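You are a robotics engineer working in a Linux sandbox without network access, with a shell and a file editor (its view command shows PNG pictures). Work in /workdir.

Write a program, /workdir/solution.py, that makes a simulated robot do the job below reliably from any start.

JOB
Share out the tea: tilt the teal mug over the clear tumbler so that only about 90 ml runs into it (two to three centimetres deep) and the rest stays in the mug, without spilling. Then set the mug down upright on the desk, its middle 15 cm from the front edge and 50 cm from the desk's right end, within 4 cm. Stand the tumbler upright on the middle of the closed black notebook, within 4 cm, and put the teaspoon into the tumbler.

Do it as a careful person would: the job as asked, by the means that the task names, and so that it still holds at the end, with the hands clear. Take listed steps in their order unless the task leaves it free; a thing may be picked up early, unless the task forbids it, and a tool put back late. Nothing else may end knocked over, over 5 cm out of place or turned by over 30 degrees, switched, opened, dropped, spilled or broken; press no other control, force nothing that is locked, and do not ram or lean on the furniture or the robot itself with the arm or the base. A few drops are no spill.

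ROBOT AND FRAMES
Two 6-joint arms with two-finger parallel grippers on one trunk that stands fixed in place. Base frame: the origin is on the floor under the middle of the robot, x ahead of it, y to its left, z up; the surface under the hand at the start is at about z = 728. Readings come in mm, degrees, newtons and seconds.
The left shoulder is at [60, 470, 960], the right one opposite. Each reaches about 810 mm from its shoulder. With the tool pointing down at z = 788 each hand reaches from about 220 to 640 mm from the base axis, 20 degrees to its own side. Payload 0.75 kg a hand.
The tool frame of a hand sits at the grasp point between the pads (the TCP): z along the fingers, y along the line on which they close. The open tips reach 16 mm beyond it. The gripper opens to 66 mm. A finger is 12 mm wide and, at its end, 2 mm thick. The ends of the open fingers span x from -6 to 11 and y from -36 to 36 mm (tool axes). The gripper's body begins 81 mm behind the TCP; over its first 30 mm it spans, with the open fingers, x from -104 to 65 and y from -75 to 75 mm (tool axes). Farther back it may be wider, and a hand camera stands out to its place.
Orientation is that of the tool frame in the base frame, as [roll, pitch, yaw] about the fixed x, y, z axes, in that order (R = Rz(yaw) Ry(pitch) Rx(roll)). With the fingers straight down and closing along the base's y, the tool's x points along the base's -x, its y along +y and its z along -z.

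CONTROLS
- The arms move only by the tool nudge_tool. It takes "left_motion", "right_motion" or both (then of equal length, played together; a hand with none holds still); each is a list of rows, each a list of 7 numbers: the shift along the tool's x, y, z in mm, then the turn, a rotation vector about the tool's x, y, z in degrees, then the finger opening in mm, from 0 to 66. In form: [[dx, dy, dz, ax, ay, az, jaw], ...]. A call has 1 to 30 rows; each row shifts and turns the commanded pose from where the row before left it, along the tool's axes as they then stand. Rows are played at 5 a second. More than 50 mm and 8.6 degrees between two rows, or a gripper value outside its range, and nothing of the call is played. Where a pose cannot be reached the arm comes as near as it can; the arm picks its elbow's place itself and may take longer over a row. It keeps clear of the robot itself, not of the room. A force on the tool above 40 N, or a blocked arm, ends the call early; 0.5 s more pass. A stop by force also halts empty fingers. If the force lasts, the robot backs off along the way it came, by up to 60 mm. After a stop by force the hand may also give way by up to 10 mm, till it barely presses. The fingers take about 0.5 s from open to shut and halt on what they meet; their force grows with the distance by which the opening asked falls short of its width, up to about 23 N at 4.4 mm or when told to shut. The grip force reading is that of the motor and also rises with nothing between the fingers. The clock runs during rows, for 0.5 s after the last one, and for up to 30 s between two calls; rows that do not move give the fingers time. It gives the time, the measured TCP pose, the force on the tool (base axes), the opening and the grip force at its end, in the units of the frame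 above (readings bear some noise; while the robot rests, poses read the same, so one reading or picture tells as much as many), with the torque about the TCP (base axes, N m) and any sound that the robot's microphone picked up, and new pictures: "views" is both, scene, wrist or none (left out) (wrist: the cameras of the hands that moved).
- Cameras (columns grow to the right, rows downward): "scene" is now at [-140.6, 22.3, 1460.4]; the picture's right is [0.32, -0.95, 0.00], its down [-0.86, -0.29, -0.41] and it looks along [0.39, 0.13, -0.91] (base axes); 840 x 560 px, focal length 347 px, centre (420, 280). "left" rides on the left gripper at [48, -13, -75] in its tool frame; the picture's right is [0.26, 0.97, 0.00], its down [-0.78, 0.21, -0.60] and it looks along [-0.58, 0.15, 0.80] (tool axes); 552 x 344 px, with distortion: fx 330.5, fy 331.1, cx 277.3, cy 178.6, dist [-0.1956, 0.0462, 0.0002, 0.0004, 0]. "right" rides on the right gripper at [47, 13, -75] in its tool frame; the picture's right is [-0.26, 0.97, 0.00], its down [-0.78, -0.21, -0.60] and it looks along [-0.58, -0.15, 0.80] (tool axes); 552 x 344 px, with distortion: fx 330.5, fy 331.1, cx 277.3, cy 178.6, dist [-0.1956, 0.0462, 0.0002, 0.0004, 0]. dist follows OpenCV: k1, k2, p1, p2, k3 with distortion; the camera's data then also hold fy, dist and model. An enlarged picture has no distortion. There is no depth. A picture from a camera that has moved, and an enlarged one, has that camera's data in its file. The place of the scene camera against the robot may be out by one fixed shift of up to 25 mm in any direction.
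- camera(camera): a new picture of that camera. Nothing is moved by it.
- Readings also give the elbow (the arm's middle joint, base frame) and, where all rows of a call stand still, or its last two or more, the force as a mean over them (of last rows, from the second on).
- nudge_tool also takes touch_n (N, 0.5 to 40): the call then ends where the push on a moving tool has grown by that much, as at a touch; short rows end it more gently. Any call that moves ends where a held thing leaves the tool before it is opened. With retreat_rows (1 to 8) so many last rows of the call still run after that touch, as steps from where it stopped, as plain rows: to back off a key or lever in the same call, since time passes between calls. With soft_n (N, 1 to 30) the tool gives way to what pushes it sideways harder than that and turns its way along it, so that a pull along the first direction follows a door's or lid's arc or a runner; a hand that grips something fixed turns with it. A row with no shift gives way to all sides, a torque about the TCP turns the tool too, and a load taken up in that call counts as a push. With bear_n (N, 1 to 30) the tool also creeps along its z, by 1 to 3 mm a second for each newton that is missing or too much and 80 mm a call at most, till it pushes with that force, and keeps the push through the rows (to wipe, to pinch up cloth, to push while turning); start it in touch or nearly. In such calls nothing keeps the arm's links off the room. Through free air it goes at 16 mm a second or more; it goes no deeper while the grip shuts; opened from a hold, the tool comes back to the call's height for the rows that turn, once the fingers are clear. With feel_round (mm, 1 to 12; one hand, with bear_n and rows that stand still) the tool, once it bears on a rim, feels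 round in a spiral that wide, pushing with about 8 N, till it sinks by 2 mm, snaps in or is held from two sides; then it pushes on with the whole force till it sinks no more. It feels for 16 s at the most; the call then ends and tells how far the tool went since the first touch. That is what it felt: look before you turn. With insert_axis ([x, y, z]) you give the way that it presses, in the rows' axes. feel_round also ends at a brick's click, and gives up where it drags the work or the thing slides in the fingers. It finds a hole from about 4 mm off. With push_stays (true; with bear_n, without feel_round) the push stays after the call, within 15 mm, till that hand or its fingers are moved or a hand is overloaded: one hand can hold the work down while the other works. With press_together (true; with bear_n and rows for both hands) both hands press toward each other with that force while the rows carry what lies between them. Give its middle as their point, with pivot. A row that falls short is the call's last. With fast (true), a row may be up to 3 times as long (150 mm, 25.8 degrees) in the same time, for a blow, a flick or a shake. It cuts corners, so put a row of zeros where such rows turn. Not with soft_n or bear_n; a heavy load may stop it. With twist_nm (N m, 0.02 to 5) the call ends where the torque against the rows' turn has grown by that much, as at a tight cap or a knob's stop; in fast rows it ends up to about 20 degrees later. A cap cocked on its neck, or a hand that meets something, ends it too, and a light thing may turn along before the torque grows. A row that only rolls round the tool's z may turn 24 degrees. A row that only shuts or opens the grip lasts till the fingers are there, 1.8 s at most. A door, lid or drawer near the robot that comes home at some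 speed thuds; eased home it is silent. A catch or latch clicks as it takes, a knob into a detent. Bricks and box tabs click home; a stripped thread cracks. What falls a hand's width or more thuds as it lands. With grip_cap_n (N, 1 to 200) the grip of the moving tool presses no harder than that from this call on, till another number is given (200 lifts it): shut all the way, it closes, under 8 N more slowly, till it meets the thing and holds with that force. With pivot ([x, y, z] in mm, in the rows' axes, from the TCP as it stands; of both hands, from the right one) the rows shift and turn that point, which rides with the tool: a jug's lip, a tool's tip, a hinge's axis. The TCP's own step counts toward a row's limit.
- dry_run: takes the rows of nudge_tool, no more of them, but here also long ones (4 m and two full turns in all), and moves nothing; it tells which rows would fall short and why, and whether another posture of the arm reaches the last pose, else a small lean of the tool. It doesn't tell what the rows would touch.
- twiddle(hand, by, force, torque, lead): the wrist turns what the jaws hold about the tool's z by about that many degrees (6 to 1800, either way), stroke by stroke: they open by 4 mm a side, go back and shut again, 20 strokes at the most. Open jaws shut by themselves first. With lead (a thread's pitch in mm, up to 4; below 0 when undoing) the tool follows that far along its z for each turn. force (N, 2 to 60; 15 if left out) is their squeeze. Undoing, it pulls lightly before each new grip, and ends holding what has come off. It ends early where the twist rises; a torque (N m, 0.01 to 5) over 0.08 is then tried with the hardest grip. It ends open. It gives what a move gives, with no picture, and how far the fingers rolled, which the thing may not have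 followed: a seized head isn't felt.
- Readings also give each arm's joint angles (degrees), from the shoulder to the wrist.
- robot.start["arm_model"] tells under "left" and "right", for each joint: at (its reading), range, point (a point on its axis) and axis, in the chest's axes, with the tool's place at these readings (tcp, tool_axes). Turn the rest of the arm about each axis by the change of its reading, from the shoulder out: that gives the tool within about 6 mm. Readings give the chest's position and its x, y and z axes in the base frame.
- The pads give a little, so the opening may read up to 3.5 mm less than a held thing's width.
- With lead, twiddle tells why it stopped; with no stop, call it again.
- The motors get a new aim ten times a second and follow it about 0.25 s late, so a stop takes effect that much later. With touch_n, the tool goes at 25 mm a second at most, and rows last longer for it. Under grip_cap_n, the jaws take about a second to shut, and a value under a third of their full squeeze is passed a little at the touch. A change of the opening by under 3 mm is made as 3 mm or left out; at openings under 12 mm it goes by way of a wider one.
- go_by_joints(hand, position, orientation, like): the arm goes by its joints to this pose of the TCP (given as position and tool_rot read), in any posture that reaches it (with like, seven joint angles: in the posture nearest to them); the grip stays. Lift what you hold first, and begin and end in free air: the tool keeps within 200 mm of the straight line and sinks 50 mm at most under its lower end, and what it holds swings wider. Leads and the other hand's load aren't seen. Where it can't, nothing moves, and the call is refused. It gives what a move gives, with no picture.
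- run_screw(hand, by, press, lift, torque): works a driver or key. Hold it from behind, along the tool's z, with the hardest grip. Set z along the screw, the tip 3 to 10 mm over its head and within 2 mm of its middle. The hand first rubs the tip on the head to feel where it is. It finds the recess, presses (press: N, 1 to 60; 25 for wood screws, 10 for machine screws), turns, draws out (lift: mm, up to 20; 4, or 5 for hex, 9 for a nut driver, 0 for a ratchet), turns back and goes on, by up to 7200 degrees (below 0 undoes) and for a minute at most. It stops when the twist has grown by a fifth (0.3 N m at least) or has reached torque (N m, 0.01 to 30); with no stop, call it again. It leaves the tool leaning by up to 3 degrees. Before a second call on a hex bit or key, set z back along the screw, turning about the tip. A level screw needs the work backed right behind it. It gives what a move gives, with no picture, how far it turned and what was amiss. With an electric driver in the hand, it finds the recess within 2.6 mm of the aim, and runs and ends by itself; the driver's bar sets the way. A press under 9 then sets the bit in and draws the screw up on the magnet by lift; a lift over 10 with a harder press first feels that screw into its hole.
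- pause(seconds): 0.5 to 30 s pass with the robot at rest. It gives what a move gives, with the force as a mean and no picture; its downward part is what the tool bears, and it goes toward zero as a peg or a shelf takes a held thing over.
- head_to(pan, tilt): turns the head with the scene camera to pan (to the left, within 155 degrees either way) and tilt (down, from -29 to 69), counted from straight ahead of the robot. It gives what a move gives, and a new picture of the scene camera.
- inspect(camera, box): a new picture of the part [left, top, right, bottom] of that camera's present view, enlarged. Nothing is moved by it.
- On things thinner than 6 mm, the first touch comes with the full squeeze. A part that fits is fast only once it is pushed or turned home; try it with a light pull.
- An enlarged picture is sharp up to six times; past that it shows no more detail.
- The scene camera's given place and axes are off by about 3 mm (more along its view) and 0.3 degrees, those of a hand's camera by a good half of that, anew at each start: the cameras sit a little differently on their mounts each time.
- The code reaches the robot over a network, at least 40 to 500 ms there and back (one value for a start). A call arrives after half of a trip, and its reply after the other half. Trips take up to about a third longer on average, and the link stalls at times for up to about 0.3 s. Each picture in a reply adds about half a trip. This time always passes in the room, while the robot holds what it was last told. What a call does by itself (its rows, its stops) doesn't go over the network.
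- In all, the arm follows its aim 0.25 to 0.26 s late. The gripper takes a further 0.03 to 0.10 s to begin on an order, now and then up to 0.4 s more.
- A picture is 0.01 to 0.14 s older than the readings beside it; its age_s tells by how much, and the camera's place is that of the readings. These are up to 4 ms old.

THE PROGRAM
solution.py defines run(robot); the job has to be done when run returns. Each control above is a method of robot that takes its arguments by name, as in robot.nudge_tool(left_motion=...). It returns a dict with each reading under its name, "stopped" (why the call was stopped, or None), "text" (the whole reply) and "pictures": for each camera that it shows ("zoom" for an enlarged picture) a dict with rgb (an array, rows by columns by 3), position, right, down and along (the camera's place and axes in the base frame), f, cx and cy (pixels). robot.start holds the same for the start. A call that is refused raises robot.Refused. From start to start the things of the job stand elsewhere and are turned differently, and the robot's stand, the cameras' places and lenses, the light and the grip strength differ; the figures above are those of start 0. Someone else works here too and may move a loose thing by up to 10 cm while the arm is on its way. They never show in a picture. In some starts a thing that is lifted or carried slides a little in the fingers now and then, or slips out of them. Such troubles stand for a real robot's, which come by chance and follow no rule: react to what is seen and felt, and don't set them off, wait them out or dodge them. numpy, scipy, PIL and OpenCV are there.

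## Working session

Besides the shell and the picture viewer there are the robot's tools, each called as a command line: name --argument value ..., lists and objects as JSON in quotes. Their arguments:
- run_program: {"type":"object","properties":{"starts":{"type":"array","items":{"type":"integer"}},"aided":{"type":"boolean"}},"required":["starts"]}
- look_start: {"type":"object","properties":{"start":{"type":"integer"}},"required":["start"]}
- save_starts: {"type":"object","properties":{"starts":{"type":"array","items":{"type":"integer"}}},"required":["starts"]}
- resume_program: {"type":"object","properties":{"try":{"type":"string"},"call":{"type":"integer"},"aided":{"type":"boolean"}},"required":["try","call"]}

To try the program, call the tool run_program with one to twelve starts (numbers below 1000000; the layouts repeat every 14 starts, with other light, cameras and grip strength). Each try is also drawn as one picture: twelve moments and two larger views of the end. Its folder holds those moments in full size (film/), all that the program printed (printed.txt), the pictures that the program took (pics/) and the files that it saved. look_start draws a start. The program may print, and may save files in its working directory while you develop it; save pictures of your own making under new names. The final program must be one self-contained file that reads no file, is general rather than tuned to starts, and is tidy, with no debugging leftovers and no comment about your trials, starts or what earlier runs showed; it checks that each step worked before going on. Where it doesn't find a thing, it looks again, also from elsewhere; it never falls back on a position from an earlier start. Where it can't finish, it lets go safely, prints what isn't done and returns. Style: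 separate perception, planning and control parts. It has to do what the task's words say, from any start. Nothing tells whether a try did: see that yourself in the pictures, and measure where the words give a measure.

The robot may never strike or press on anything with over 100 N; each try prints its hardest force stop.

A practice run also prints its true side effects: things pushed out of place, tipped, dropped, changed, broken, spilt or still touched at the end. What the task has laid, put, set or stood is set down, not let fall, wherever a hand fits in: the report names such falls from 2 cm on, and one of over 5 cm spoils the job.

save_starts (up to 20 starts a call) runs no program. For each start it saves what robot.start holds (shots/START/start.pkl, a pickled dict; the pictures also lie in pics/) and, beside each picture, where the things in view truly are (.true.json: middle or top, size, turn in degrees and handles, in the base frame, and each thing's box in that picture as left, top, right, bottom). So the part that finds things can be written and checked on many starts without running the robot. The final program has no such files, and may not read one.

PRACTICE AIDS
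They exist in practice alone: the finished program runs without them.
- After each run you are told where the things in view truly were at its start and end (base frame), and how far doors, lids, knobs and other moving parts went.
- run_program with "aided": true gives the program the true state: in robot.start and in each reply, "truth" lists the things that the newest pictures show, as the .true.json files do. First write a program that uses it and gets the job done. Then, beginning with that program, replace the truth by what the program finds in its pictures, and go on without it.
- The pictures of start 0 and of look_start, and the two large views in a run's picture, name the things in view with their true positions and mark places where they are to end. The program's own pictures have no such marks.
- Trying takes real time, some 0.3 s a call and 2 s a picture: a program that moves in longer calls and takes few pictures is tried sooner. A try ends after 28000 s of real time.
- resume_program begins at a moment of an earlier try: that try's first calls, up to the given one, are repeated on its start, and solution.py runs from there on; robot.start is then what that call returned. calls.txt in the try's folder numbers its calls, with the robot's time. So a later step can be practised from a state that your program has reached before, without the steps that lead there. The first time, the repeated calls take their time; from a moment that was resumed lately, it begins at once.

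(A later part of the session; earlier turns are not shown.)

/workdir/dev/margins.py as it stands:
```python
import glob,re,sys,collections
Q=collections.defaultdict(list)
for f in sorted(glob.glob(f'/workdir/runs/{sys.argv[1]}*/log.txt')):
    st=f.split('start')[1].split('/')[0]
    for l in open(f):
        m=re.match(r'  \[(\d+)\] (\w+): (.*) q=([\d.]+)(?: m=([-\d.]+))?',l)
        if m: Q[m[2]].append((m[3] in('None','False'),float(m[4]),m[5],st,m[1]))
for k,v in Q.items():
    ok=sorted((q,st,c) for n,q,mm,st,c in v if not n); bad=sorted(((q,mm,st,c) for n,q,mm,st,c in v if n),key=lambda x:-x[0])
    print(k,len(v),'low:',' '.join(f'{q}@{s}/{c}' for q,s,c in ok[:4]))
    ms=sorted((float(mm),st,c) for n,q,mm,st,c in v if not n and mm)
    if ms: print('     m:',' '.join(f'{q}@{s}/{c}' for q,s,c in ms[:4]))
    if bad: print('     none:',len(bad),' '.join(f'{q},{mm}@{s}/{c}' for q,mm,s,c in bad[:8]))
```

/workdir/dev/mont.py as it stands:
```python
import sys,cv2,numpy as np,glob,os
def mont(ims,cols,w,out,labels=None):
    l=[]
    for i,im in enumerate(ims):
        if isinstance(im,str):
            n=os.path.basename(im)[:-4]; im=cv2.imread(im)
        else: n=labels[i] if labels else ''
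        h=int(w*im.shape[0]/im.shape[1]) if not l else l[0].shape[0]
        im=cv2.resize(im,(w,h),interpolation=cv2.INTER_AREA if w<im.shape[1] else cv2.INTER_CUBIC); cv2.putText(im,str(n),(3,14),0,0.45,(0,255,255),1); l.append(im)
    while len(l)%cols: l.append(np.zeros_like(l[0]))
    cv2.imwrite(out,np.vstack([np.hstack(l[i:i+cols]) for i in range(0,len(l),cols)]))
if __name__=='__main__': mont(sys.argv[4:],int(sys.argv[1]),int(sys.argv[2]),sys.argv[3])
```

```bash
cd /workdir/dev; cat src/e_arm.py; cat tracer.py
```

```text
# ======================================================================================
# Control: arms and head
# ======================================================================================

class Mishap(Exception):
    """A step went wrong in a way that a fresh look and a new try may mend."""


class Stall(Mishap):
    """The stretched arm was stopped by the friction of its own joints."""


def required(value, complaint):
    if value is None:
        raise Mishap(complaint)
    return value


def first_of(finds):
    return next((find for find in finds if find is not None), None)


class Arm:
    """Moves one arm through postures, making up for the sag and the friction of its joints."""

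    FRICTION = np.array([0.15, 1.0, 0.4, 0.2, 0.15, 0.15])
    MIRROR = {"left": np.array([-1, 1, 1, -1, 1, -1]), "right": np.ones(6)}
    MOST_ROWS = 30

    def __init__(self, robot, side):
        self.robot, self.side = robot, side
        self._read(robot.start)
        self._rebase()
        self.sag = np.zeros(6)
        self.opening = float(np.clip(self.width, 0, 66))

    def _read(self, reply):
        self.joints = np.delete(reply[f"{self.side}_joint angles"], 2) * self.MIRROR[self.side]
        self.tool = Pose(np.array(reply[f"{self.side}_position"], float),
                         Rotation.from_euler("xyz", reply[f"{self.side}_tool_rot"], degrees=True).as_matrix())
        self.width, self.support = reply[f"{self.side}_width"], reply[f"{self.side}_force"][2]

    @property
    def holds(self):
        """Whether something keeps the shut fingers apart."""
        return self.width > 0.7

    def _rebase(self):
        self.wanted, self.command, self.slack = self.joints, self.joints, np.zeros(6)

    def follow(self, postures, pressing=False):
        """Plays one posture per row. Unless the hand is pressing on something, its sag is learned."""
        rows, last = [], tool_pose(self.side, self.command)
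        wanted, slack, command = self.wanted, self.slack, self.command
        for posture in postures:
            slack = np.clip(slack + (posture - wanted) / 0.15, -1, 1)
            wanted, command = posture, posture + self.sag + self.FRICTION * slack
            command[2] = max(command[2], ELBOW_SET + 5)
            pose = tool_pose(self.side, command)
            step = compose(invert(last), pose)
            rows.append([*step.position.tolist(), *turn_vector(step.axes).tolist(), self.opening])
            last = pose
        try:
            reply = self.robot.nudge_tool(**{f"{self.side}_motion": rows})
        except self.robot.Refused as refusal:
            raise Mishap(f"the {self.side} arm refused a move: {refusal}") from refusal
        self._read(reply)
        self.wanted, self.slack, self.command = wanted, slack, command
        if reply["stopped"]:
            self._rebase()
            stalled = "force" in reply["stopped"] and self.joints[2] < STRETCHED + 7
            raise (Stall if stalled else Mishap)(f"the {self.side} arm was {reply['stopped'].split(';')[0]}")
        if not pressing:
            self.sag = np.clip(command - self.joints - self.FRICTION * slack, -5, 5)
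            self.wanted = self.joints

    def _glide(self, path, pace):
        tools = [tool_pose(self.side, joints) for joints in path]
        steps = [max(np.linalg.norm(b.position - a.position) / pace, angle_between(a, b) / 5.5, change / 8, 1e-6)
                 for a, b, change in zip(tools, tools[1:], np.abs(np.diff(path, axis=0)).max(1))]
        progress = np.r_[0, np.cumsum(steps)]
        calls = int(np.ceil(1.5 * progress[-1] / (self.MOST_ROWS - 2)))
        t = np.linspace(0, 1, int(1.5 * progress[-1] / calls) + 2)[1:]
        for call in range(calls):
            marks = (call + np.r_[t * t * (3 - 2 * t), 1]) * progress[-1] / calls
            self.follow(np.stack([np.interp(marks, progress, angles) for angles in path.T], 1))

    def move(self, path, pace=30.0):
        """Goes along a path of postures, easing in and out, at most pace millimetres a row."""
        for _ in range(5):
            try:
                return self._glide(path, pace)
            except Stall:
                passed = min(np.linalg.norm(path - self.joints, axis=1).argmin() + 1, len(path) - 1)
                path = np.vstack([self.joints, path[passed:]])
        raise Mishap(f"the {self.side} arm cannot get on")

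    def go(self, posture, room):
        self.move(swing(self.side, self.joints, required(posture, "a place is out of reach"), room), pace=32)

    def reach(self, tool, pace=15.0, within=3.0):
        """Goes straight to a tool pose and makes good what is left of the way."""
        for _ in range(3):
            if np.linalg.norm(tool.position - self.tool.position) < within and angle_between(tool, self.tool) < 1.5:
                break
            self.move(required(straight(self.side, self.joints, tool), "a place is out of reach"), pace)

    def rise(self, height, pace=15.0):
        """Goes straight up as much of a height as the arm can."""
        paths = (straight(self.side, self.joints, moved(self.tool, share * height * UP)) for share in (1, 0.7, 0.4))
        self.move(required(first_of(paths), "the arm cannot rise"), pace)

    def touch_down(self, most, support):
        """Lowers the hand in small steps until it falls behind its aim and this force bears it, then lets it rest."""
        start, usual = tool_pose(self.side, self.joints), 0.0
        for depth in np.arange(3.0, most + 7, 3.0):
            posture = required(joints_for(self.side, moved(start, -depth * UP), self.joints), "a place is out of reach")
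            self.follow([(self.wanted + posture) / 2, posture], pressing=True)
            behind = self.tool.position[2] - (start.position[2] - depth) - usual
            if behind > 3.2 and self.support > support:
                self.wanted, self.slack = self.joints, -0.5 * self.slack
                self.follow([self.wanted] * 2, pressing=True)
                return
            usual += 0.1 * behind
        raise Mishap("the hand met nothing where it should have")

    def set_fingers(self, opening, pressing=False):
        self.opening = opening
        self.follow([self.wanted] * 3, pressing)

    def look(self):
        """A picture from the hand's camera, with the fingers blocked out."""
        view = View(self.robot.camera(camera=self.side)["pictures"][self.side])
        for sign in (-1, 1):
            finger = (FINGER + [0, self.width / 2, 0]) * [1, sign, 1]
            view.blocked |= view.silhouette(self.tool.position + finger @ self.tool.axes.T)
        return view


class Head:
    """The scene camera, with its place corrected by the platform that it sees."""

    def __init__(self, robot):
        self.robot = robot
        self.shift = self.whole = self.position = self.offset = None

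    def turn(self, pan=0.0, tilt=66.0):
        picture = self.robot.head_to(pan=pan, tilt=tilt)["pictures"]["scene"]
        if self.shift is None:
            self.shift = required(camera_shift(View(picture)), "the platform's edges are not to be seen")
        shift = camera_shift(View(picture), self.shift, (20, 20, 0.5))
        self.whole = View(picture, self.shift if shift is None else shift)
        self.position = self.whole.position
        self.offset = self.position - picture["position"]
        return self.whole

    def zoom(self, place, span=0.0):
        """An enlarged picture of a place, at least a span wide."""
        size = np.array([self.whole.width, self.whole.height])
        half = np.array([3, 2]) * np.clip(round(span * self.whole.scale(place) / 6), 24, size[1] // 4)
        centre = np.clip(self.whole.project(place).round(), half, size - half)
        box = [int(edge) for edge in (*(centre - half), *(centre + half))]
        return View(self.robot.inspect(camera="scene", box=box)["pictures"]["zoom"], self.offset)


"""dev wrapper: logs perception results and arm moves to log.txt"""
import sol,numpy as np,traceback,time,pickle,os
np.set_printoptions(precision=1,suppress=True,linewidth=220)
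F=None; ST={'call':0,'truth':{},'depth':0}
def log(*a): print(*a,file=F,flush=True)
def fmt(x):
    if isinstance(x,tuple) and hasattr(x,'_fields'):
        if isinstance(x,sol.Vessel): return f"rim{x.rim} tilt {sol.tilt_of(x.axis):.1f}@{sol.bearing(x.axis):.0f} h{x.handle if x.handle is None else round(x.handle)}"
        if isinstance(x,sol.Flat): return f"{x.centre} yaw {x.yaw:.0f}"
        if isinstance(x,sol.Edge): return f"{x.point} out {x.outward:.1f}"
        if isinstance(x,sol.Grasp): return f"{x.side} face {sol.bearing(x.frame.axes[:,0]):.0f} lean {np.degrees(np.arcsin(sol.compose(x.frame,x.grip).axes[2,0])):.0f}"
    if isinstance(x,float): return f"{x:.1f}"
    return str(x)
Q=[];M=[]
def install():
    fo=sol.fit_outline; bm=sol.best_match
    def f1(*a,**k): r=fo(*a,**k); Q.append(r.quality); return r
    def f2(*a): r=bm(*a); M.append(r[0]); return r
    sol.fit_outline=f1; sol.best_match=f2
    def wrapf(name):
        f=getattr(sol,name)
        def g(*a,**k):
            Q.clear(); M.clear(); r=f(*a,**k)
            log(f"  [{ST['call']}] {name}: {fmt(r)} q={max(Q) if Q else 0:.2f}"+(f" m={M[-1]:.2f}" if M else '')+(f" pic={getattr(a[0],'tag','')}" if isinstance(a[0],sol.View) else '')); return r
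        setattr(sol,name,g)
    for n in 'camera_shift find_mug find_held_mug tea_in_mug tea_in_tumbler find_tumbler find_tumbler_on find_rim find_gripped_mug find_held_spoon spoon_shows_in find_notebook find_spoon find_edge'.split():
        if hasattr(sol,n): wrapf(n)
    ch=sol.Job.choose
    def choose(s,t,g):
        r=ch(s,t,g); log('  choose',t,len(g),fmt(r)); return r
    sol.Job.choose=choose
    vi=sol.View.__init__
    def vinit(s,p,*a): vi(s,p,*a); s.tag=ST['call']; ST['views'].append((ST['call'],s.position.copy()))
    sol.View.__init__=vinit
    fl=sol.Arm.follow
    def follow(s,P,*a,**k):
        try: fl(s,P,*a,**k)
        finally:
            w=sol.tool_pose(s.side,P[-1]); log(f"  [{ST['call']}] {s.side[0]} n={len(P)} at {s.tool.position} err {s.tool.position-w.position} w={s.width} t={ST['clock']:.0f}")
    sol.Arm.follow=follow
    for n,f in list(vars(sol.Job).items()):
        if callable(f) and n in 'share_tea pour stand_mug move_mug move_tumbler put_spoon take_spoon take_vessel check_load stand put_back recover sight_mug locate_goal'.split():
            def mk(n,f):
                def g(s,*a,**k):
                    if n not in('check_load','sight_mug'): log(f"{n} [{ST['call']}]",TR())
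                    try: r=f(s,*a,**k)
                    except sol.Mishap as e: log('MISHAP in',n,e); raise
                    if n=='check_load' and s.load: log('  grip',s.load.grip.position,s.load.grip.axes[:,2]*57.3,'drift',s.load.drift)
                    if n=='sight_mug': log('  sighted grip',s.load.grip.position,s.load.grip.axes[:,2]*57.3,'drift',s.load.drift)
                    if n=='locate_goal': log('  goal',s.goal)
                    return r
                return g
            setattr(sol.Job,n,mk(n,f))
def TR():
    return ' '.join(f"{k[:3]}{t['centre']}/{t.get('yaw')}/{t.get('tilt')}" for k,t in ST['truth'].items())
class Spy:
    def __init__(s,robot): s.r=robot; s.start=robot.start; s.Refused=robot.Refused
    def __getattr__(s,n):
        f=getattr(s.r,n)
        def g(**k):
            r=f(**k); ST['call']+=1; ST['clock']=r.get('clock',0)
            for t in r.get('truth') or []:
                if t['name'] in('mug','tumbler','notebook','teaspoon'): ST['truth'][t['name']]=t
            ST['all'].append((ST['call'],n,{a:b for a,b in r.items()}))
            if r.get('stopped'): log('STOPPED',r['stopped'],'|',r['clock'])
            return r
        return g
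def run(robot):
    global F
    F=open('log.txt','w'); ST['views']=[]; ST['all']=[]; ST['clock']=0; install()
    if robot.start.get('clock',0)>100:
        sv=sol.Job.survey
        def survey(s):
            sv(s); s.in_tumbler=90.; s.in_mug=45.; s.locate_notebook(); s.locate_tumbler()
        sol.Job.survey=survey
    try: sol.run(Spy(robot))
    except Exception: log(traceback.format_exc()); print(traceback.format_exc()[-300:])
    finally: pickle.dump(dict(calls=ST['all'],views=dict(ST['views'])),open('trace.pkl','wb'))
```

```bash
cd /workdir/dev; cat src/f_job.py
```

```text
# ======================================================================================
# Control: the job
# ======================================================================================

# What a hand holds, how it was taken, how it now sits in the fingers, and how far
# the arm's readings put it from where the head saw it.
Load = namedtuple("Load", "arm thing grasp grip drift")
RIMS = {"mug": white_rim, "tumbler": glass_rim}
PARKED = np.array([12.0, -23.0, 115.0, 0.0, 88.0, 0.0])
SEARCH_PLACES = np.array([[400, -170, DESK], [430, 270, DESK], [300, -520, DESK], [620, 50, DESK]])
SEARCH_AREA = (460, 620)
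FRONT_BEVEL, END_BEVEL = 13.0, 7.0  # how far the desk's edges reach beyond where its top is seen to end
WIDE_OPEN, RIM_OPENING, SPOON_OPENING = 66.0, 40.0, 32.0
EMPTY_TOUCH, LADEN_TOUCH = 10.0, 6.5  # upward forces beyond what friction gives a sinking hand, in newtons
CARRY_HEIGHTS = {"mug": 230.0, "tumbler": 160.0, "teaspoon": 200.0}
MOST_MISHAPS, MOST_SLIDE = 14, 14.0
CLINGING = 4.0  # tea above the lip that the first, short pour leaves in the mug


class Job:
    def __init__(self, robot):
        self.arms = {side: Arm(robot, side) for side in SHOULDERS}
        self.head = Head(robot)
        self.front = self.goal = self.mug = self.tumbler = self.notebook = self.load = None
        self.in_mug, self.in_tumbler = None, 0.0
        self.glimpse = self.without_spoon = None
        self.tries = Counter()

    # ---- looking

    def room(self, without=None):
        return Room(self.front, [v for v in (self.mug, self.tumbler) if v is not None and v is not without])

    def views(self, places, by_head):
        """Pictures of these places: from the head, then from a hand if the hands are free."""
        for place in places if by_head else ():
            yield self.head.zoom(place, 700), place
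        for place in places if self.load is None else ():
            arm = min(self.arms.values(), key=lambda arm: gap(place, SHOULDERS[arm.side]))
            facing = bearing(place - SHOULDERS[arm.side])
            posture = looking_tool(arm.side, at_height(place - 170 * heading(facing), DESK + 360), facing, self.room())
            if posture is not None:
                arm.opening = WIDE_OPEN
                arm.go(posture, self.room())
                view = arm.look()
                arm.go(PARKED, self.room())
                yield view, place

    def seek(self, name, finder, first=None, by_head=True):
        places = [*([] if first is None else [at_height(first, DESK)]), *SEARCH_PLACES]
        finds = (finder(*sight) for sight in self.views(places, by_head))
        return required(first_of(finds), f"the {name} is not to be found")

    def locate_mug(self):
        def finder(view, _):
            for place in teal_blobs(view, DESK + 45)[:3]:
                mug = find_mug(self.head.zoom(at_height(place, DESK + 50)), place)
                if mug:
                    return mug

        self.mug = self.seek("mug", finder, self.mug and self.mug.rim)

    def locate_tumbler(self):
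        def finder(view, place):
            tumbler = find_tumbler(view, place, SEARCH_AREA, self.in_tumbler)
            return tumbler and self.see_tumbler(tumbler.rim)

        last = self.tumbler and self.tumbler.rim
        seen = (self.tumbler and self.see_tumbler(last)) or self.see_tumbler_on_notebook()
        self.tumbler = seen or self.seek("tumbler", finder, last)

    def see_tumbler(self, near, least=0.4):
        """The tumbler if it stands near a place, on the desk or on the notebook."""
        if self.notebook and gap(near, self.notebook.centre) < 100:
            return self.see_tumbler_on_notebook()
        return find_tumbler(self.head.zoom(near - 25 * UP), near, (70, 70), self.in_tumbler, least)

    def see_tumbler_on_notebook(self):
        return self.notebook and find_tumbler_on(self.head.zoom(self.notebook.centre + 50 * UP), self.notebook)

    def locate_notebook(self):
        self.notebook = self.seek("notebook", lambda view, place: find_notebook(view, place, SEARCH_AREA),
                                  self.notebook.centre if self.notebook else SEARCH_PLACES[:2].mean(0))

    def locate_spoon(self):
        """The teaspoon about where a hand has glimpsed it, or else by a search; every third one leaves the head out."""
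        glimpse, self.glimpse = self.glimpse, None
        if glimpse:
            return find_spoon(self.head.zoom(glimpse.centre, 700), glimpse.centre, (280, 280)) or glimpse
        self.tries["search"] += 1
        return self.seek("teaspoon", lambda view, place: find_spoon(view, place, SEARCH_AREA), SEARCH_PLACES[1],
                         by_head=self.tries["search"] % 3 > 0)

    def locate_goal(self):
        """The mug's goal, from the desk's right end (by the head) and its front edge (by a hand)."""
        self.locate_mug()
        along = wood_grain(self.head.zoom(self.mug.rim, 700), self.mug.rim)
        stretch = self.mug.rim + 600 * heading(along) + 150 * heading(along + 90)
        ends = (find_edge(self.head.turn(pan, 52), self.mug.rim, stretch, (1000, 700), along, 60)
                for pan in (-45, -25, -60))
        end = first_of(ends)
        self.head.turn()
        end = required(end, "the desk's right end is not to be found")
        front = required(first_of(self.front_edges(end.outward - 90)), "the desk's front edge is not to be found")
        self.front = Edge(front.point + FRONT_BEVEL * heading(front.outward), end.outward - 90)
        normals = heading(np.array([self.front.outward, end.outward]))
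        offsets = [self.front.point @ normals[0] - MUG_FROM_FRONT, end.point @ normals[1] + END_BEVEL - MUG_FROM_END]
        self.goal = at_height(np.linalg.solve(normals[:, :2], offsets), DESK)

    def front_edges(self, outward):
        """What the right hand sees of the front edge, with the mug as its landmark, from place after place."""
        arm = self.arms["right"]
        arm.opening = WIDE_OPEN
        for back, left, height in ((70, 0, 300), (50, 70, 330), (100, -40, 280)):
            camera = at_height(self.mug.rim + about_z(outward) @ [-back, -left, 0], DESK + height)
            posture = looking_tool(arm.side, camera, outward, self.room())
            if posture is None:
                continue
            arm.go(posture, self.room())
            view = arm.look()
            mug = find_mug(self.head.zoom(self.mug.rim - 45 * UP), self.mug.rim)
            seen = mug and find_rim(view, mug, white_rim, 30)
            if seen:
                aim_by_landmark(view, wrist_of(arm.tool), seen.rim, mug.rim)
                view.blocked |= mug_silhouette(view, mug.rim)
                yield find_edge(view, mug.rim, mug.rim + 230 * heading(outward), (400, 400), outward, 0)

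    # ---- taking and leaving things

    def park(self):
        for arm in self.arms.values():
            if np.abs(arm.joints - PARKED).max() > 5:
                if arm.tool.position[2] < DESK + 170:
                    arm.rise(DESK + 190 - arm.tool.position[2])
                arm.go(PARKED, self.room())

    def choose(self, thing, grasps):
        """The best grasp; after every two tries at a thing, the next one."""
        if not grasps:
            raise Mishap(f"no hand can move the {thing} as it needs to")
        self.tries[thing] += 1
        return grasps[(self.tries[thing] - 1) // 2 % len(grasps)]

    def take_vessel(self, thing, vessel, grasps, rise):
        """Comes down over the rim under the hand's camera, grips the wall and lifts."""
        grasp = self.choose(thing, grasps)
        arm = self.arms[grasp.side]
        tool = compose(grasp.frame, grasp.grip)
        bite = FINGER_TIP - grasp.grip.position[2]
        arm.opening = RIM_OPENING
        arm.go(joints_for(arm.side, moved(tool, HOVER * UP)), self.room())
        seen = vessel
        for height, reach in ((bite + 8, 20), (bite - 24, 10), (0, 0)):
            seen = find_rim(arm.look(), seen, RIMS[thing], reach)
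            if seen is None or np.linalg.norm(seen.rim - vessel.rim) > 35:
                raise Mishap("the rim is not where it was")
            arm.reach(moved(tool, seen.rim - vessel.rim + height * UP), pace=10)
        if arm.tool.position[2] > (tool.position + seen.rim - vessel.rim)[2] + 6:
            raise Mishap("the fingers do not get down over the rim")
        arm.set_fingers(0.0)
        if not arm.holds or arm.width > 12:
            raise Mishap(f"the fingers closed to {arm.width:.0f} mm on the rim")
        self.load = Load(arm, thing, grasp, grasp.grip, seen.rim - vessel.rim)
        arm.reach(moved(arm.tool, rise * UP), pace=9, within=12)
        self.check_load()
        self.check_bite(self.load.grip)

    def take_spoon(self, spoon, grasps):
        """Comes down over the handle under the hand's camera, feels for the desk, grips and lifts."""
        grasp = self.choose("teaspoon", grasps)
        arm = self.arms[grasp.side]
        askew = bearing(grasp.frame.axes[:, 0]) - spoon.yaw
        arm.opening = WIDE_OPEN
        tool = compose(grasp.frame, grasp.grip)
        arm.go(joints_for(arm.side, moved(tool, tool.axes @ [25, 0, -70])), self.room())
        seen = spoon
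        for height, opening in ((30, 50.0), (11, SPOON_OPENING)):
            view, last = arm.look(), seen
            seen = find_spoon(view, last.centre, (60, 60), last.yaw + np.arange(-12, 13, 3))
            if seen is None:
                self.glimpse = find_spoon(view, last.centre, (240, 240))
                raise Mishap("the teaspoon is not where it was")
            arm.opening = opening
            arm.reach(moved(compose(upright(seen.centre, seen.yaw + askew), grasp.grip), height * UP), pace=10)
        arm.touch_down(25, EMPTY_TOUCH)
        arm.set_fingers(0.0, pressing=True)
        if not arm.holds or arm.width > 14:
            raise Mishap(f"the fingers closed to {arm.width:.0f} mm on the teaspoon")
        self.load = Load(arm, "teaspoon", grasp, grasp.grip, seen.centre - spoon.centre)
        arm.rise(SPOON_RISE)
        self.check_load()

    def see_grip(self):
        """How the held mug sits in the fingers now."""
        arm = self.load.arm
        frame = compose(arm.tool, invert(self.load.grasp.grip))
        seen = find_gripped_mug(arm.look(), Vessel(frame.position, frame.axes[:, 2]), arm.tool)
        return grip_of(seen, arm.tool) if seen else self.load.grip

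    def check_load(self):
        """Makes sure that the thing is still held, and notes how the mug sits in the fingers."""
        if not self.load.arm.holds:
            raise Mishap("what the hand held has slipped out")
        if self.load.thing == "mug":
            self.load = self.load._replace(grip=self.see_grip())

    def sight_mug(self):
        """Corrects the held mug's grip and drift by what the head sees; tells whether it saw the mug."""
        arm, frame = self.load.arm, self.held_frame()
        guess = Vessel(frame.position - self.load.drift, frame.axes[:, 2])
        view = self.head.zoom(guess.rim - 45 * guess.axis)
        view.block_black()
        seen = find_held_mug(view, guess)
        if seen is None:
            return False
        twist = turn_onto(guess.axis, seen.axis)
        pivot = (wrist_of(arm.tool) + arm.tool.position) / 2
        frame = Pose(pivot + twist @ (frame.position - pivot), twist @ frame.axes)
        self.load = self.load._replace(grip=compose(invert(frame), arm.tool), drift=frame.position - seen.rim)
        return True

    def held_frame(self):
        """The load's frame by the arm's readings."""
        return compose(self.load.arm.tool, invert(self.load.grip))

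    def tool_for(self, frame):
        """The tool pose that brings the load to a frame."""
        return moved(compose(frame, self.load.grip), self.load.drift)

    def stand(self, frame):
        """Lowers the load onto a frame. The clear tumbler may have slid unseen, so its last way is felt for longer."""
        height = DEEPEST_BITE if self.load.thing == "tumbler" else 15
        self.load.arm.reach(moved(self.tool_for(frame), height * UP), pace=10, within=4)
        self.lower(height + 30)

    def lower(self, most):
        """Goes down until the load bears, lets go and rises."""
        arm = self.load.arm
        touch, opening = (LADEN_TOUCH, RIM_OPENING) if self.load.thing in RIMS else (EMPTY_TOUCH, SPOON_OPENING)
        arm.touch_down(most, touch)
        arm.set_fingers(opening)
        self.load = None
        arm.rise(HOVER)

    def carry_over(self, spots, room, rise):
        """Brings the held vessel above the best of some frames, and gives that frame."""
        arm = self.load.arm
        plan = set_down_way(arm.side, arm.joints, self.load.grip, spots, room, rise)
        _, frame, way = required(plan, f"the {self.load.thing}'s place is out of reach")
        arm.move(way, pace=21)
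        self.check_load()
        return frame

    def stand_mug(self, place):
        room = self.room(self.mug)
        handle_offset = self.mug.handle - bearing(self.load.grasp.frame.axes[:, 0])
        frame = self.carry_over(mug_spots(place, handle_offset, room), room, MUG_RISE)
        self.load.arm.reach(moved(self.tool_for(frame), 45 * UP), within=8)
        self.check_load()
        self.sight_mug()
        self.stand(frame)
        self.mug = Vessel(frame.position, UP, bearing(frame.axes[:, 0]) + handle_offset)

    def put_back(self):
        """Returns what a hand holds to where it was taken from."""
        self.check_load()
        arm, thing, origin = self.load.arm, self.load.thing, self.load.grasp.frame
        place = self.held_frame().position - self.load.drift
        if gap(place, origin.position) < 25:
            return self.stand(origin)
        with suppress(Mishap):
            arm.rise(max(DESK + CARRY_HEIGHTS[thing] - place[2], 1))
        if thing == "mug":
            self.stand_mug(origin.position)
        elif thing == "tumbler":
            self.stand(self.carry_over(any_facing([(0.0, origin.position)]), self.room(self.tumbler), TUMBLER_RISE))
        else:
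            way = carry(arm.side, arm.joints, self.load.grip, moved(origin, SPOON_RISE * UP))
            arm.move(required(way, "there is no way back"), pace=20)
            self.check_load()
            self.stand(origin)

    def recover(self):
        """Leaves the hands empty, open and out of the way."""
        if self.load and self.load.arm.holds:
            self.put_back()
        self.load = None
        for arm in self.arms.values():
            if arm.opening < SPOON_OPENING:
                arm.set_fingers(SPOON_OPENING)
        self.park()

    def give_up(self):
        """Ends with empty hands: what cannot be put back is lowered where it is."""
        with suppress(Mishap):
            self.recover()
        if self.load:
            with suppress(Mishap):
                self.lower(250)

    # ---- the steps

    def survey(self):
        self.head.turn()
        self.locate_goal()

    def share_tea(self):
        """Pours the tumbler's share and stands the mug on its goal."""
        self.locate_mug()
        self.locate_tumbler()
        if not self.in_tumbler:
            view = self.head.zoom(self.mug.rim - 45 * UP)
            self.in_mug = required(tea_in_mug(view, self.mug), "the tea in the mug is not to be seen")
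        grasps = pour_grasps(self.mug, self.mug_bite(), self.tumbler, self.goal, self.ready_tilt(),
                             self.room(self.mug), self.head.position)
        self.take_vessel("mug", self.mug, grasps, MUG_RISE)
        for _ in range(3):
            if not self.tea_is_shared():
                self.pour()
        self.stand_mug(self.goal)

    def mug_bite(self):
        return dry_bite(MUG_DEPTH - self.in_mug / MUG_SECTION)

    def ready_tilt(self):
        return min(tilt_holding(self.in_mug) - 20, 45)

    def pour(self):
        """Brings the mug's lip over the tumbler, tilts it as far as the rest allows, and measures the share."""
        arm, total = self.load.arm, self.in_mug + self.in_tumbler
        ready, start = self.ready_tilt(), tilt_holding(self.in_mug) - 9
        facing = self.bring_mug_over(ready)
        for rise in (15, 0, 0, 0, 0):
            if not self.sight_mug() or np.linalg.norm(self.load.drift) > 32:
                raise Mishap("the mug is not to be seen where the hand should have it")
            target = moved(self.tool_for(pour_frame(self.tumbler, facing, start)), rise * UP)
            if not rise and np.linalg.norm(target.position - arm.tool.position) < 3:
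                break
            arm.reach(target, pace=8, within=2)
        self.check_tumbler()
        self.check_bite(self.see_grip())
        end = min(tilt_holding(total - SHARE - (0 if self.in_tumbler else CLINGING)), 88)
        tools = [self.tool_for(pour_frame(self.tumbler, facing, tilt)) for tilt in pour_tilts(start, end)]
        postures = required(track(arm.side, tools, arm.joints), "there is no way to pour")[1:]
        self.in_mug, self.in_tumbler = total - SHARE, SHARE
        with suppress(Stall):
            arm.follow(postures)
        arm.reach(self.tool_for(ready_frame(self.tumbler, facing, ready)), pace=10, within=10)
        self.check_load()
        self.in_tumbler = tea_in_tumbler(self.head.zoom(self.tumbler.rim - 25 * UP), self.tumbler) or SHARE
        self.in_mug = total - self.in_tumbler
        print(f"The tumbler holds {self.in_tumbler:.0f} ml.")

    def bring_mug_over(self, tilt):
        """Carries the mug over the tumbler, following it if it is moved; gives the side that it pours from."""
        arm = self.load.arm
        for _ in range(3):
            tumbler, room = self.tumbler, self.room(self.mug)
            plan = pour_way(arm.side, arm.joints, self.load.grip, tumbler, tilt, room, self.head.position)
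            _, facing, way = required(plan, "there is no way to pour")
            arm.move(way, pace=22)
            self.check_load()
            self.check_bite(self.load.grip)
            self.locate_tumbler()
            if gap(self.tumbler.rim, tumbler.rim) < 15:
                return facing
        raise Mishap("the tumbler does not stay in its place")

    def move_mug(self):
        self.locate_tumbler()
        room = self.room(self.mug)
        grasps = transfer_grasps(self.mug, self.mug_bite(), mug_spots(self.goal, 90, room), room, MUG_RISE)
        self.take_vessel("mug", self.mug, grasps, MUG_RISE)
        self.stand_mug(self.goal)

    def move_tumbler(self):
        """Stands the tumbler on the notebook, following that if it is moved, or on the way there."""
        bite = dry_bite(TUMBLER_DEPTH - self.in_tumbler / TUMBLER_SECTION)
        spots, room = tumbler_spots(self.tumbler, self.notebook, self.front), self.room(self.tumbler)
        grasps = transfer_grasps(self.tumbler, bite, spots, room, TUMBLER_RISE)
        self.take_vessel("tumbler", self.tumbler, grasps, TUMBLER_RISE + NOTEBOOK_THICKNESS)
        for _ in range(3):
            last = self.notebook
            frame = self.carry_over(tumbler_spots(self.tumbler, last, self.front), room, TUMBLER_RISE)
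            self.notebook = find_notebook(self.head.zoom(last.centre, 700), last.centre, (240, 240), least=0.52) or last
            if gap(self.notebook.centre, last.centre) < 15:
                break
        self.stand(frame)
        self.tumbler = Vessel(frame.position)

    def put_spoon(self):
        spoon, tumbler, room = self.locate_spoon(), self.tumbler, self.room()
        before = self.head.zoom(tumbler.rim)
        self.take_spoon(spoon, spoon_grasps(spoon, tumbler, room, self.head.position))
        arm = self.load.arm
        plan = spoon_way(arm.side, arm.joints, self.load.grip, tumbler, room, self.head.position)
        _, facing, slope, way = required(plan, "the tumbler is out of reach")
        arm.move(way, pace=25)
        self.check_load()
        self.check_tumbler()
        view = self.head.zoom(tumbler.rim)
        shift = required(find_held_spoon(view, before, self.held_frame()), "the teaspoon is not to be seen in the hand")
        for frame in (spoon_entry, spoon_frame):
            arm.reach(moved(compose(frame(tumbler, facing, slope), self.load.grip), -shift), pace=8)
        arm.set_fingers(SPOON_OPENING)
        self.load, self.without_spoon = None, (before, tumbler)
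        arm.reach(moved(arm.tool, 20 * UP - 50 * arm.tool.axes[:, 2]), within=10)

    # ---- checks

    def check_bite(self, grip):
        if grip.position[2] > self.load.grasp.grip.position[2] + MOST_SLIDE:
            raise Mishap("the rim has slid too far in the fingers")

    def check_tumbler(self):
        """Makes sure that the tumbler, partly hidden by what hangs over it, is still in its place."""
        seen = self.see_tumbler(self.tumbler.rim, least=0.3)
        if seen is None or gap(seen.rim, self.tumbler.rim) > 8:
            raise Mishap("the tumbler is not where it was")

    def tea_is_shared(self):
        return self.in_tumbler > SHARE - 13

    def mug_is_placed(self):
        """Whether the mug is on its goal, or as near as the tumbler lets it come."""
        self.locate_mug()
        middle = self.mug.rim + (HANDLE_REACH - MUG_RADIUS) / 4 * heading(self.mug.handle)
        return gap(middle, self.goal) < (20 if gap(self.tumbler.rim, self.goal) > 130 else 90)

    def tumbler_is_placed(self):
        self.locate_notebook()
        self.locate_tumbler()
        return gap(self.tumbler.rim, self.notebook.centre) < 27

    def spoon_is_placed(self):
        if self.without_spoon is None:
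            return False
        return spoon_shows_in(self.head.zoom(self.tumbler.rim), self.tumbler, *self.without_spoon)


def run(robot):
    job = Job(robot)
    steps = [("finding the mug's place", lambda: job.goal is not None, job.survey),
             ("sharing the tea", job.tea_is_shared, job.share_tea),
             ("setting down the mug", job.mug_is_placed, job.move_mug),
             ("standing the tumbler on the notebook", job.tumbler_is_placed, job.move_tumbler),
             ("putting the teaspoon into the tumbler", job.spoon_is_placed, job.put_spoon)]
    reached = 0
    for _ in range(len(steps) + MOST_MISHAPS):
        try:
            job.recover()
            for reached, (_, is_done, step) in enumerate(steps):
                if not is_done():
                    step()
                    break
            else:
                print("The job is done.")
                return
        except (Mishap, robot.Refused) as mishap:
            print(f"While {steps[reached][0]}: {mishap}.")
    job.give_up()
    print("Not done:", ", ".join(name for name, _, _ in steps[reached:]))
```

```bash
cd /workdir/dev; python margins.py 028; ls ../runs | tail -8
```

```text
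camera_shift 24 low: 0.83@149/3 0.83@149/3 0.83@177/8 0.84@149/8
find_mug 46 low: 0.83@191/106 0.83@191/147 0.83@191/180 0.83@191/222
find_edge 12 low: 0.0@135/12 0.0@135/7 0.0@149/12 0.0@149/7
find_rim 72 low: 0.67@149/165 0.67@191/185 0.68@135/79 0.68@163/75
find_tumbler 40 low: 0.54@191/108 0.59@191/41 0.6@205/40 0.62@163/41
tea_in_mug 8 low: 1.0@135/19 1.0@149/109 1.0@149/19 1.0@149/65
find_gripped_mug 46 low: 0.94@135/53 0.94@149/138 0.94@163/45 0.95@135/29
find_held_mug 36 low: 0.6@149/41 0.65@149/86 0.66@135/37 0.71@149/38
tea_in_tumbler 6 low: 0.57@135/51 1.0@149/136 1.0@163/46 1.0@177/45
find_notebook 40 low: 0.57@163/80 0.57@191/82 0.57@205/79 0.58@149/170
     m: 0.58@177/182 0.61@205/227 0.64@177/150 0.64@205/197
find_tumbler_on 20 low: 0.63@135/191 0.64@163/180 0.66@149/274 0.66@191/182
find_spoon 18 low: 0.71@205/152 0.75@163/149 0.75@191/154 0.76@135/161
     m: 0.37@177/156 0.4@163/149 0.42@149/245 0.42@191/154
find_held_spoon 6 low: 0.0@135/177 0.0@149/260 0.0@163/166 0.0@177/172
spoon_shows_in 6 low: 0.0@135/192 0.0@149/275 0.0@163/181 0.0@177/184
027_start120
027_start121
028_start135
028_start149
028_start163
028_start177
028_start191
028_start205
```

```bash
cd /workdir/runs/028_start149; cat printed.txt; sed -n 25,130p log.txt | cut -c1-190; cat /workdir/dev/dbg.py; sed -n 1,60p /workdir/dev/src/c_things.py | sed -n 50,60p; grep -n "def find_held_mug" -A14 /workdir/dev/src/c_things.py
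```

```text
While sharing the tea: the mug is not to be seen where the hand should have it.
While sharing the tea: the mug is not to be seen where the hand should have it.
The tumbler holds 89 ml.
The job is done.
take_vessel [19] mug[297.0, -211.0, 775.0]/41.0/0 tum[433.0, -158.0, 774.0]/177.0/0 not[483.0, 35.0, 734.0]/38.0/0 tea[639.0, 270.0, 735.0]/128.0/0
  choose mug 36 right face 112 lean 12
  [20] r n=19 at [ 264.2 -188.2  878.3] err [-2.3  2.5  0.2] w=39.9 t=44
  [21] find_rim: rim[ 279.7 -224.   821.5] tilt 1.3@-128 h42 q=0.99 pic=21
  [22] r n=6 at [ 262.3 -192.8  846.3] err [ 0.7 -0.8  0.8] w=39.9 t=46
  [23] find_rim: rim[ 280.6 -224.6  822.1] tilt 0.9@-120 h42 q=0.99 pic=23
  [24] r n=6 at [ 262.2 -192.8  814.6] err [-0.3 -0.2  0.5] w=39.9 t=49
  [25] find_rim: rim[ 281.  -225.2  823.1] tilt 0.3@-103 h42 q=0.97 pic=25
  [26] r n=5 at [ 263.2 -193.4  792.3] err [ 0.2 -0.1  0.1] w=39.9 t=51
  [27] r n=3 at [ 263.3 -193.5  792. ] err [-0.  -0.3  0.2] w=6.9 t=53
  [28] r n=22 at [ 262.8 -195.9  908.1] err [-0.5 -2.4 -4.6] w=5.9 t=58
  [29] find_gripped_mug: rim[ 277.7 -223.5  942.7] tilt 5.1@92 hNone q=0.99 pic=29
  grip [ 34.    2.4 -32. ] [  4.4  10.5 -56.2] drift [-3.6 -2.6 -0.9]
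pour [29] mug[295.0, -216.0, 895.0]/35.0/6 tum[433.0, -158.0, 774.0]/177.0/0 not[483.0, 35.0, 734.0]/38.0/0 tea[639.0, 270.0, 735.0]/128.0/0
  [30] r n=18 at [429.  -79.5 942.2] err [-2.7 -1.3 -2. ] w=5.9 t=64
  [31] find_gripped_mug: rim[ 431.1 -125.4  946.7] tilt 38.4@-88 hNone q=0.96 pic=31
  grip [ 33.2   1.5 -32. ] [  5.3   9.8 -56.2] drift [-3.6 -2.6 -0.9]
  [32] find_tumbler: rim[ 433.8 -158.1  818.7] tilt 0.0@0 hNone q=0.81 pic=32
  [33] find_held_mug: rim[ 428.7 -125.8  941. ] tilt 37.3@-87 hNone q=0.85 pic=33
  sighted grip [ 35.2   0.5 -32. ] [  6.4   9.2 -56.2] drift [ 1.8 -1.1  5.4]
  [34] r n=6 at [434.5 -83.6 918.1] err [-0.6  0.2  0.7] w=5.9 t=68
  [35] find_held_mug: rim[ 429.9 -129.2  905.5] tilt 51.0@-89 hNone q=0.84 pic=35
  sighted grip [ 35.   -1.  -32.3] [  6.3   8.3 -56.3] drift [ 3.8 -1.5  5.7]
  [36] r n=5 at [438.4 -84.8 899.5] err [-0.3 -0.6 -3. ] w=5.9 t=71
  [37] r n=2 at [438.9 -83.7 901.3] err [ 0.2  0.5 -1.2] w=5.9 t=72
  [38] find_held_mug: rim[ 422.2 -127.5  902. ] tilt 49.8@-93 hNone q=0.71 pic=38
  sighted grip [ 37.3   2.4 -31.4] [  7.6  10.2 -55.9] drift [18.  -4.3 -8.8]
  [39] r n=4 at [448.8 -87.1 894.7] err [-0.6 -0.9  4.5] w=5.9 t=74
  [40] r n=2 at [450.3 -85.8 891.8] err [0.9 0.4 1.6] w=5.9 t=75
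  [41] find_held_mug: rim[ 422.4 -127.7  905.8] tilt 49.4@-93 hNone q=0.60 pic=41
  sighted grip [ 40.1   6.  -30.2] [  9.3  12.3 -55.2] drift [ 32.7  -7.3 -24.5]
MISHAP in pour the mug is not to be seen where the hand should have it
MISHAP in share_tea the mug is not to be seen where the hand should have it
recover [41] mug[462.0, -89.0, 851.0]/9.0/52 tum[433.0, -158.0, 774.0]/177.0/0 not[483.0, 35.0, 734.0]/38.0/0 tea[639.0, 270.0, 735.0]/128.0/0
put_back [41] mug[462.0, -89.0, 851.0]/9.0/52 tum[433.0, -158.0, 774.0]/177.0/0 not[483.0, 35.0, 734.0]/38.0/0 tea[639.0, 270.0, 735.0]/128.0/0
  [42] find_gripped_mug: rim[ 452.  -131.   884.4] tilt 53.2@-89 hNone q=0.96 pic=42
  grip [ 33.    1.2 -31.8] [  5.5   9.4 -56.3] drift [ 32.7  -7.3 -24.5]
  [43] r n=6 at [449.8 -87.8 932. ] err [-0.5 -2.  -8.9] w=5.9 t=79
stand_mug [43] mug[462.0, -92.0, 891.0]/9.0/52 tum[433.0, -158.0, 774.0]/177.0/0 not[483.0, 35.0, 734.0]/38.0/0 tea[639.0, 270.0, 735.0]/128.0/0
  [44] r n=19 at [ 280.4 -189.2  921.5] err [0.8 2.4 8.6] w=5.6 t=84
  [45] find_gripped_mug: rim[ 275.  -224.2  952.3] tilt 1.8@-116 hNone q=0.95 pic=45
  grip [ 34.4   1.1 -31.8] [  5.5   8.9 -56.3] drift [ 32.7  -7.3 -24.5]
  [46] r n=13 at [ 312.4 -197.9  812.6] err [-0.3 -0.3 -0. ] w=5.6 t=89
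  [47] find_gripped_mug: rim[ 307.8 -231.5  844.4] tilt 0.5@22 hNone q=0.97 pic=47
  grip [ 34.    1.3 -31.7] [  5.4   9.  -56.3] drift [ 32.7  -7.3 -24.5]
  [48] find_held_mug: rim[ 309.2 -230.3  844.6] tilt 0.7@146 hNone q=0.93 pic=48
  sighted grip [ 34.1   3.1 -31.4] [  5.5  10.1 -56.1] drift [-0.3 -1.5 -0.4]
stand [48] mug[327.0, -231.0, 796.0]/1.0/1 tum[433.0, -158.0, 774.0]/177.0/0 not[483.0, 35.0, 734.0]/38.0/0 tea[639.0, 270.0, 735.0]/128.0/0
  [49] r n=7 at [ 277.9 -190.6  807.9] err [0.2 1.1 0.7] w=5.6 t=93
  [50] r n=2 at [ 277.8 -190.4  806.1] err [-0.4 -0.1  1.7] w=5.6 t=94
  [51] r n=2 at [ 278.1 -190.2  802.6] err [-0.1  0.1  1.2] w=5.6 t=95
  [52] r n=2 at [ 277.8 -190.3  800.2] err [-0.4  0.   1.8] w=5.6 t=97
  [53] r n=2 at [ 277.3 -190.7  796.1] err [-0.9 -0.4  0.7] w=5.6 t=98
  [54] r n=2 at [ 277.5 -190.5  793.5] err [-0.7 -0.2  1.1] w=5.6 t=99
  [55] r n=2 at [ 278.2 -190.5  792.9] err [-0.  -0.2  3.5] w=5.6 t=100
  [56] r n=2 at [ 278.3 -190.4  792.8] err [ 0.1 -0.1  6.4] w=5.6 t=102
  [57] r n=2 at [ 279.  -190.8  792.7] err [ 0.6 -0.6  0.5] w=5.6 t=103
  [58] r n=3 at [ 279.1 -191.3  793. ] err [ 0.7 -1.1  0.8] w=39.6 t=104
  [59] r n=10 at [ 279.5 -192.4  880.4] err [ 0.4 -1.1  2.4] w=39.6 t=107
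  [60] r n=5 at [ 279.2 -192.3  917.6] err [-0.3  0.1 -0.4] w=39.6 t=109
  [61] r n=19 at [ 292.3 -420.4 1048.9] err [-0.3  0.2 -0.2] w=39.6 t=113
share_tea [61] mug[293.0, -224.0, 775.0]/1.0/0 tum[433.0, -158.0, 774.0]/177.0/0 not[483.0, 35.0, 734.0]/38.0/0 tea[639.0, 270.0, 735.0]/128.0/0
  [63] find_mug: rim[ 275.7 -223.9  824. ] tilt 0.0@0 h3 q=0.96 pic=63
  [64] find_tumbler: rim[ 434.  -158.3  818.7] tilt 0.0@0 hNone q=0.92 pic=64
  [65] tea_in_mug: 113.3 q=1.00 pic=65
take_vessel [65] mug[293.0, -224.0, 775.0]/1.0/0 tum[433.0, -158.0, 774.0]/177.0/0 not[483.0, 35.0, 734.0]/38.0/0 tea[639.0, 270.0, 735.0]/128.0/0
  choose mug 36 right face 73 lean 12
  [66] r n=20 at [ 282.  -186.8  879.3] err [0.2 0.9 1.2] w=39.6 t=121
  [67] find_rim: rim[ 271.4 -224.   823.3] tilt 0.5@-74 h3 q=0.97 pic=67
  [68] r n=6 at [ 276.5 -187.3  847.7] err [-1.   0.5  0.4] w=39.6 t=124
  [69] find_rim: rim[ 272.5 -224.8  823.4] tilt 0.5@36 h3 q=0.99 pic=69
  [70] r n=6 at [ 278.9 -189.5  815.1] err [ 0.3 -0.9 -0.3] w=39.6 t=126
  [71] find_rim: rim[ 273.6 -225.2  824. ] tilt 0.7@38 h3 q=0.97 pic=71
  [72] r n=5 at [ 278.1 -189.5  793.3] err [-1.6 -0.5  0.2] w=39.6 t=128
  [73] r n=3 at [ 278.4 -189.8  793. ] err [ 0.1 -0.4  0.3] w=5.3 t=130
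  [74] r n=22 at [ 279.4 -192.   912.1] err [ 1.  -2.2 -1.6] w=4.6 t=135
  [75] find_gripped_mug: rim[ 273.2 -224.   945.7] tilt 6.8@22 hNone q=0.97 pic=75
  grip [ 34.8   0.4 -31.2] [  4.    6.9 -56.7] drift [-2.1 -1.3 -0. ]
pour [75] mug[288.0, -229.0, 896.0]/-9.0/6 tum[433.0, -158.0, 774.0]/177.0/0 not[483.0, 35.0, 734.0]/38.0/0 tea[639.0, 270.0, 735.0]/128.0/0
  [76] r n=17 at [432.  -76.7 943.5] err [-1.6  1.4 -1.9] w=4.6 t=141
  [77] find_gripped_mug: rim[ 432.1 -122.6  947.4] tilt 38.5@-88 hNone q=0.95 pic=77
  grip [ 33.5  -0.8 -31.6] [  5.    5.7 -56.8] drift [-2.1 -1.3 -0. ]
  [78] find_tumbler: rim[ 433.9 -158.3  818.7] tilt 0.0@0 hNone q=0.93 pic=78
  [79] find_held_mug: rim[ 430.3 -123.1  941. ] tilt 37.2@-87 hNone q=0.89 pic=79
  sighted grip [ 35.7  -1.7 -31.5] [  6.2   5.2 -56.7] drift [ 1.3 -1.1  6. ]
  [80] r n=6 at [436.5 -84.6 921.6] err [-0.3 -0.4  2.8] w=4.6 t=146
  [81] r n=2 at [436.9 -84.7 918.5] err [ 0.1 -0.5 -0.3] w=4.6 t=147
  [82] find_held_mug: rim[ 430.4 -129.8  905.1] tilt 50.9@-89 hNone q=0.83 pic=82
  sighted grip [ 35.5  -3.  -31.6] [  6.1   4.5 -56.8] drift [ 3.8 -1.8  5.7]
  [83] r n=4 at [439.6 -85.4 902.8] err [-1.1 -0.4 -0.5] w=4.6 t=149
  [84] find_held_mug: rim[ 421.9 -128.8  901.9] tilt 49.7@-92 hNone q=0.71 pic=84
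  sighted grip [ 37.8  -0.  -31. ] [  7.5   6.2 -56.5] drift [16.7 -4.7 -7.8]
  [85] r n=4 at [449.7 -86.9 892.5] err [-0.9 -0.   0.6] w=4.6 t=151
  [86] find_held_mug: rim[ 419.3 -128.1  906.4] tilt 49.2@-93 hNone q=0.65 pic=86
  sighted grip [ 40.9   4.1 -30. ] [  9.2   8.5 -55.9] drift [ 33.   -8.4 -25.2]
MISHAP in pour the mug is not to be seen where the hand should have it
MISHAP in share_tea the mug is not to be seen where the hand should have it
recover [86] mug[460.0, -91.0, 850.0]/5.0/52 tum[433.0, -158.0, 774.0]/177.0/0 not[483.0, 35.0, 734.0]/38.0/0 tea[639.0, 270.0, 735.0]/128.0/0
put_back [86] mug[460.0, -91.0, 850.0]/5.0/52 tum[433.0, -158.0, 774.0]/177.0/0 not[483.0, 35.0, 734.0]/38.0/0 tea[639.0, 270.0, 735.0]/128.0/0
  [87] find_gripped_mug: rim[ 449.2 -131.6  884. ] tilt 53.4@-89 hNone q=0.96 pic=87
  grip [ 33.5  -0.7 -30.9] [  5.1   5.4 -56.8] drift [ 33.   -8.4 -25.2]
  [88] r n=6 at [448.7 -88.7 933.8] err [-1.  -1.8 -7.4] w=4.6 t=156
stand_mug [88] mug[459.0, -93.0, 891.0]/5.0/52 tum[433.0, -158.0, 774.0]/177.0/0 not[483.0, 35.0, 734.0]/38.0/0 tea[639.0, 270.0, 735.0]/128.0/0
  [89] r n=19 at [ 263.5 -192.6  921.2] err [1.3 3.1 7.4] w=4.6 t=160
  [90] find_gripped_mug: rim[ 268.5 -227.8  951.4] tilt 2.2@-116 hNone q=0.98 pic=90
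  grip [ 34.6  -0.5 -31.3] [  4.7   5.5 -56.8] drift [ 33.   -8.4 -25.2]
import sol,numpy as np,cv2,json,glob,pickle,time
from sol import *
from mont import mont
np.set_printoptions(precision=1,suppress=True,linewidth=200)
FITS=[]; MATCH=[]
_fo=sol.fit_outline; _bm=sol.best_match
def fo(view,outline,*a,**k):
    f=_fo(view,outline,*a,**k); FITS.append((view,outline,f)); return f
def bm(*a):
    m=_bm(*a); MATCH.append(m); return m
sol.fit_outline=fo; sol.best_match=bm
def last():
    "best fit since last call"
    b=max(FITS,key=lambda e:e[2].quality); FITS.clear(); return b
def draw(e,crop=0,z=1):
    view,outline,f=e
    im=cv2.resize(view.rgb[:,:,::-1].astype(np.uint8),None,fx=z,fy=z,interpolation=cv2.INTER_CUBIC)
    U=np.concatenate([contour_pixels(view,c)[0] for c in outline(f.params)])
    for u in U:
        if view.shows(u): cv2.circle(im,tuple(np.round(((u+.5)*z-.5)*16).astype(int)),14,(0,255,0),-1,cv2.LINE_AA,4)
    if crop:
        c=((U.min(0)+U.max(0))/2*z).astype(int); im=cv2.getRectSubPix(im,(crop,crop),(float(c[0]),float(c[1])))
    cv2.putText(im,'%.2f'%f.quality,(3,im.shape[0]-5),0,0.5,(0,255,255),1)
    return im
def pic(f):
    p=json.load(open(f[:-4]+'.json')); p['rgb']=cv2.imread(f)[:,:,::-1].copy(); return p
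def trace(run):
    d=pickle.load(open(f'/workdir/runs/{run}/trace.pkl','rb')); return {n:(name,r) for n,name,r in d['calls']},d['views']
def reading(C,n,side):
    while side+'_position' not in C[n][1]: n-=1
    r=C[n][1]; return Pose(np.array(r[side+'_position'],float),Rotation.from_euler('xyz',r[side+'_tool_rot'],degrees=True).as_matrix()),r[side+'_width']
def truth(C,n,name):
    while n>0:
        for t in C[n][1].get('truth') or []:
            if t['name']==name: return t
        n-=1
def toolview(C,n,side):
    v=View(C[n][1]['pictures'][side]); t,w=reading(C,n,side)
    v.position=t.axes.T@(v.position-t.position); v.axes=v.axes@t.axes; return v,w
def handview(C,n,side):
    v=View(C[n][1]['pictures'][side]); t,w=reading(C,n,side)
    for sign in (-1,1): v.blocked|=v.silhouette(t.position+((FINGER+[0,w/2,0])*[1,sign,1])@t.axes.T)
    return v,t,w
def drawm(e,**k):
    im=draw(e,**k); c,_=cv2.findContours(e[0].blocked,cv2.RETR_LIST,cv2.CHAIN_APPROX_SIMPLE); cv2.drawContours(im,c,-1,(0,0,255),1); return im
def grid(ims,cols,w=552,out='/tmp/a.png'):
    ims=[cv2.resize(i,(w,int(i.shape[0]*w/i.shape[1])),interpolation=cv2.INTER_AREA) for i in ims]; h=max(i.shape[0] for i in ims)
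    ims=[cv2.copyMakeBorder(i,0,h-i.shape[0],0,0,0) for i in ims]
    while len(ims)%cols: ims.append(ims[0]*0)
    cv2.imwrite(out,np.vstack([np.hstack(ims[i:i+cols]) for i in range(0,len(ims),cols)]))

def headview(C,V,n):
    p=list(C[n][1]['pictures'].values())[0]; return View(p,V[n]-np.array(p['position']))
    places = view.on_plane(centres[1:], z)
    areas = stats[1:, cv2.CC_STAT_AREA] / view.scale(places) ** 2
    return [places[i] for i in np.argsort(-areas) if 200 < areas[i] < 20000 and np.linalg.norm(places[i, :2]) < 1000]


def rim_places(view, image, centre, size, ridge):
    """Places around a centre where a rim shows, as a dark ridge or a bright edge, the best first."""
    margin = int(TUMBLER_RADIUS) + 5
    values, seen, points = view.top_view(image, centre, np.add(size, 2 * margin), 1.0)
    values = np.where(seen, values, np.nan)
    rows, columns = np.subtract(values.shape, 2 * margin)
90:def find_held_mug(view, guess):
91-    """The mug in the air, near a guess of its pose."""
92-    sway = turn_onto(UP, guess.axis)
93-
94-    def pose(p):
95-        return guess.rim + p[:3], turn(sway @ [p[3], p[4], 0]) @ guess.axis
96-
97-    fit = best_fit(fit_outline(view, lambda p: mug_outline(view, *pose(p)), [*offset, 0, 0, 0], [20, 20, 15, 8, 8],
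98-                               [15, 12, 8, 4, 2, 2]) for offset in ((0, 0), (15, 0), (-15, 0), (0, 15), (0, -15)))
99-    return Vessel(*pose(fit.params)) if fit.quality > 0.45 else None
100-
101-
102-def mug_silhouette(view, rim):
103-    return view.silhouette(np.vstack([circle(rim + z * UP, UP, MUG_RADIUS + 2)[0] for z in (1, 6 - MUG_HEIGHT)]))
104-
```

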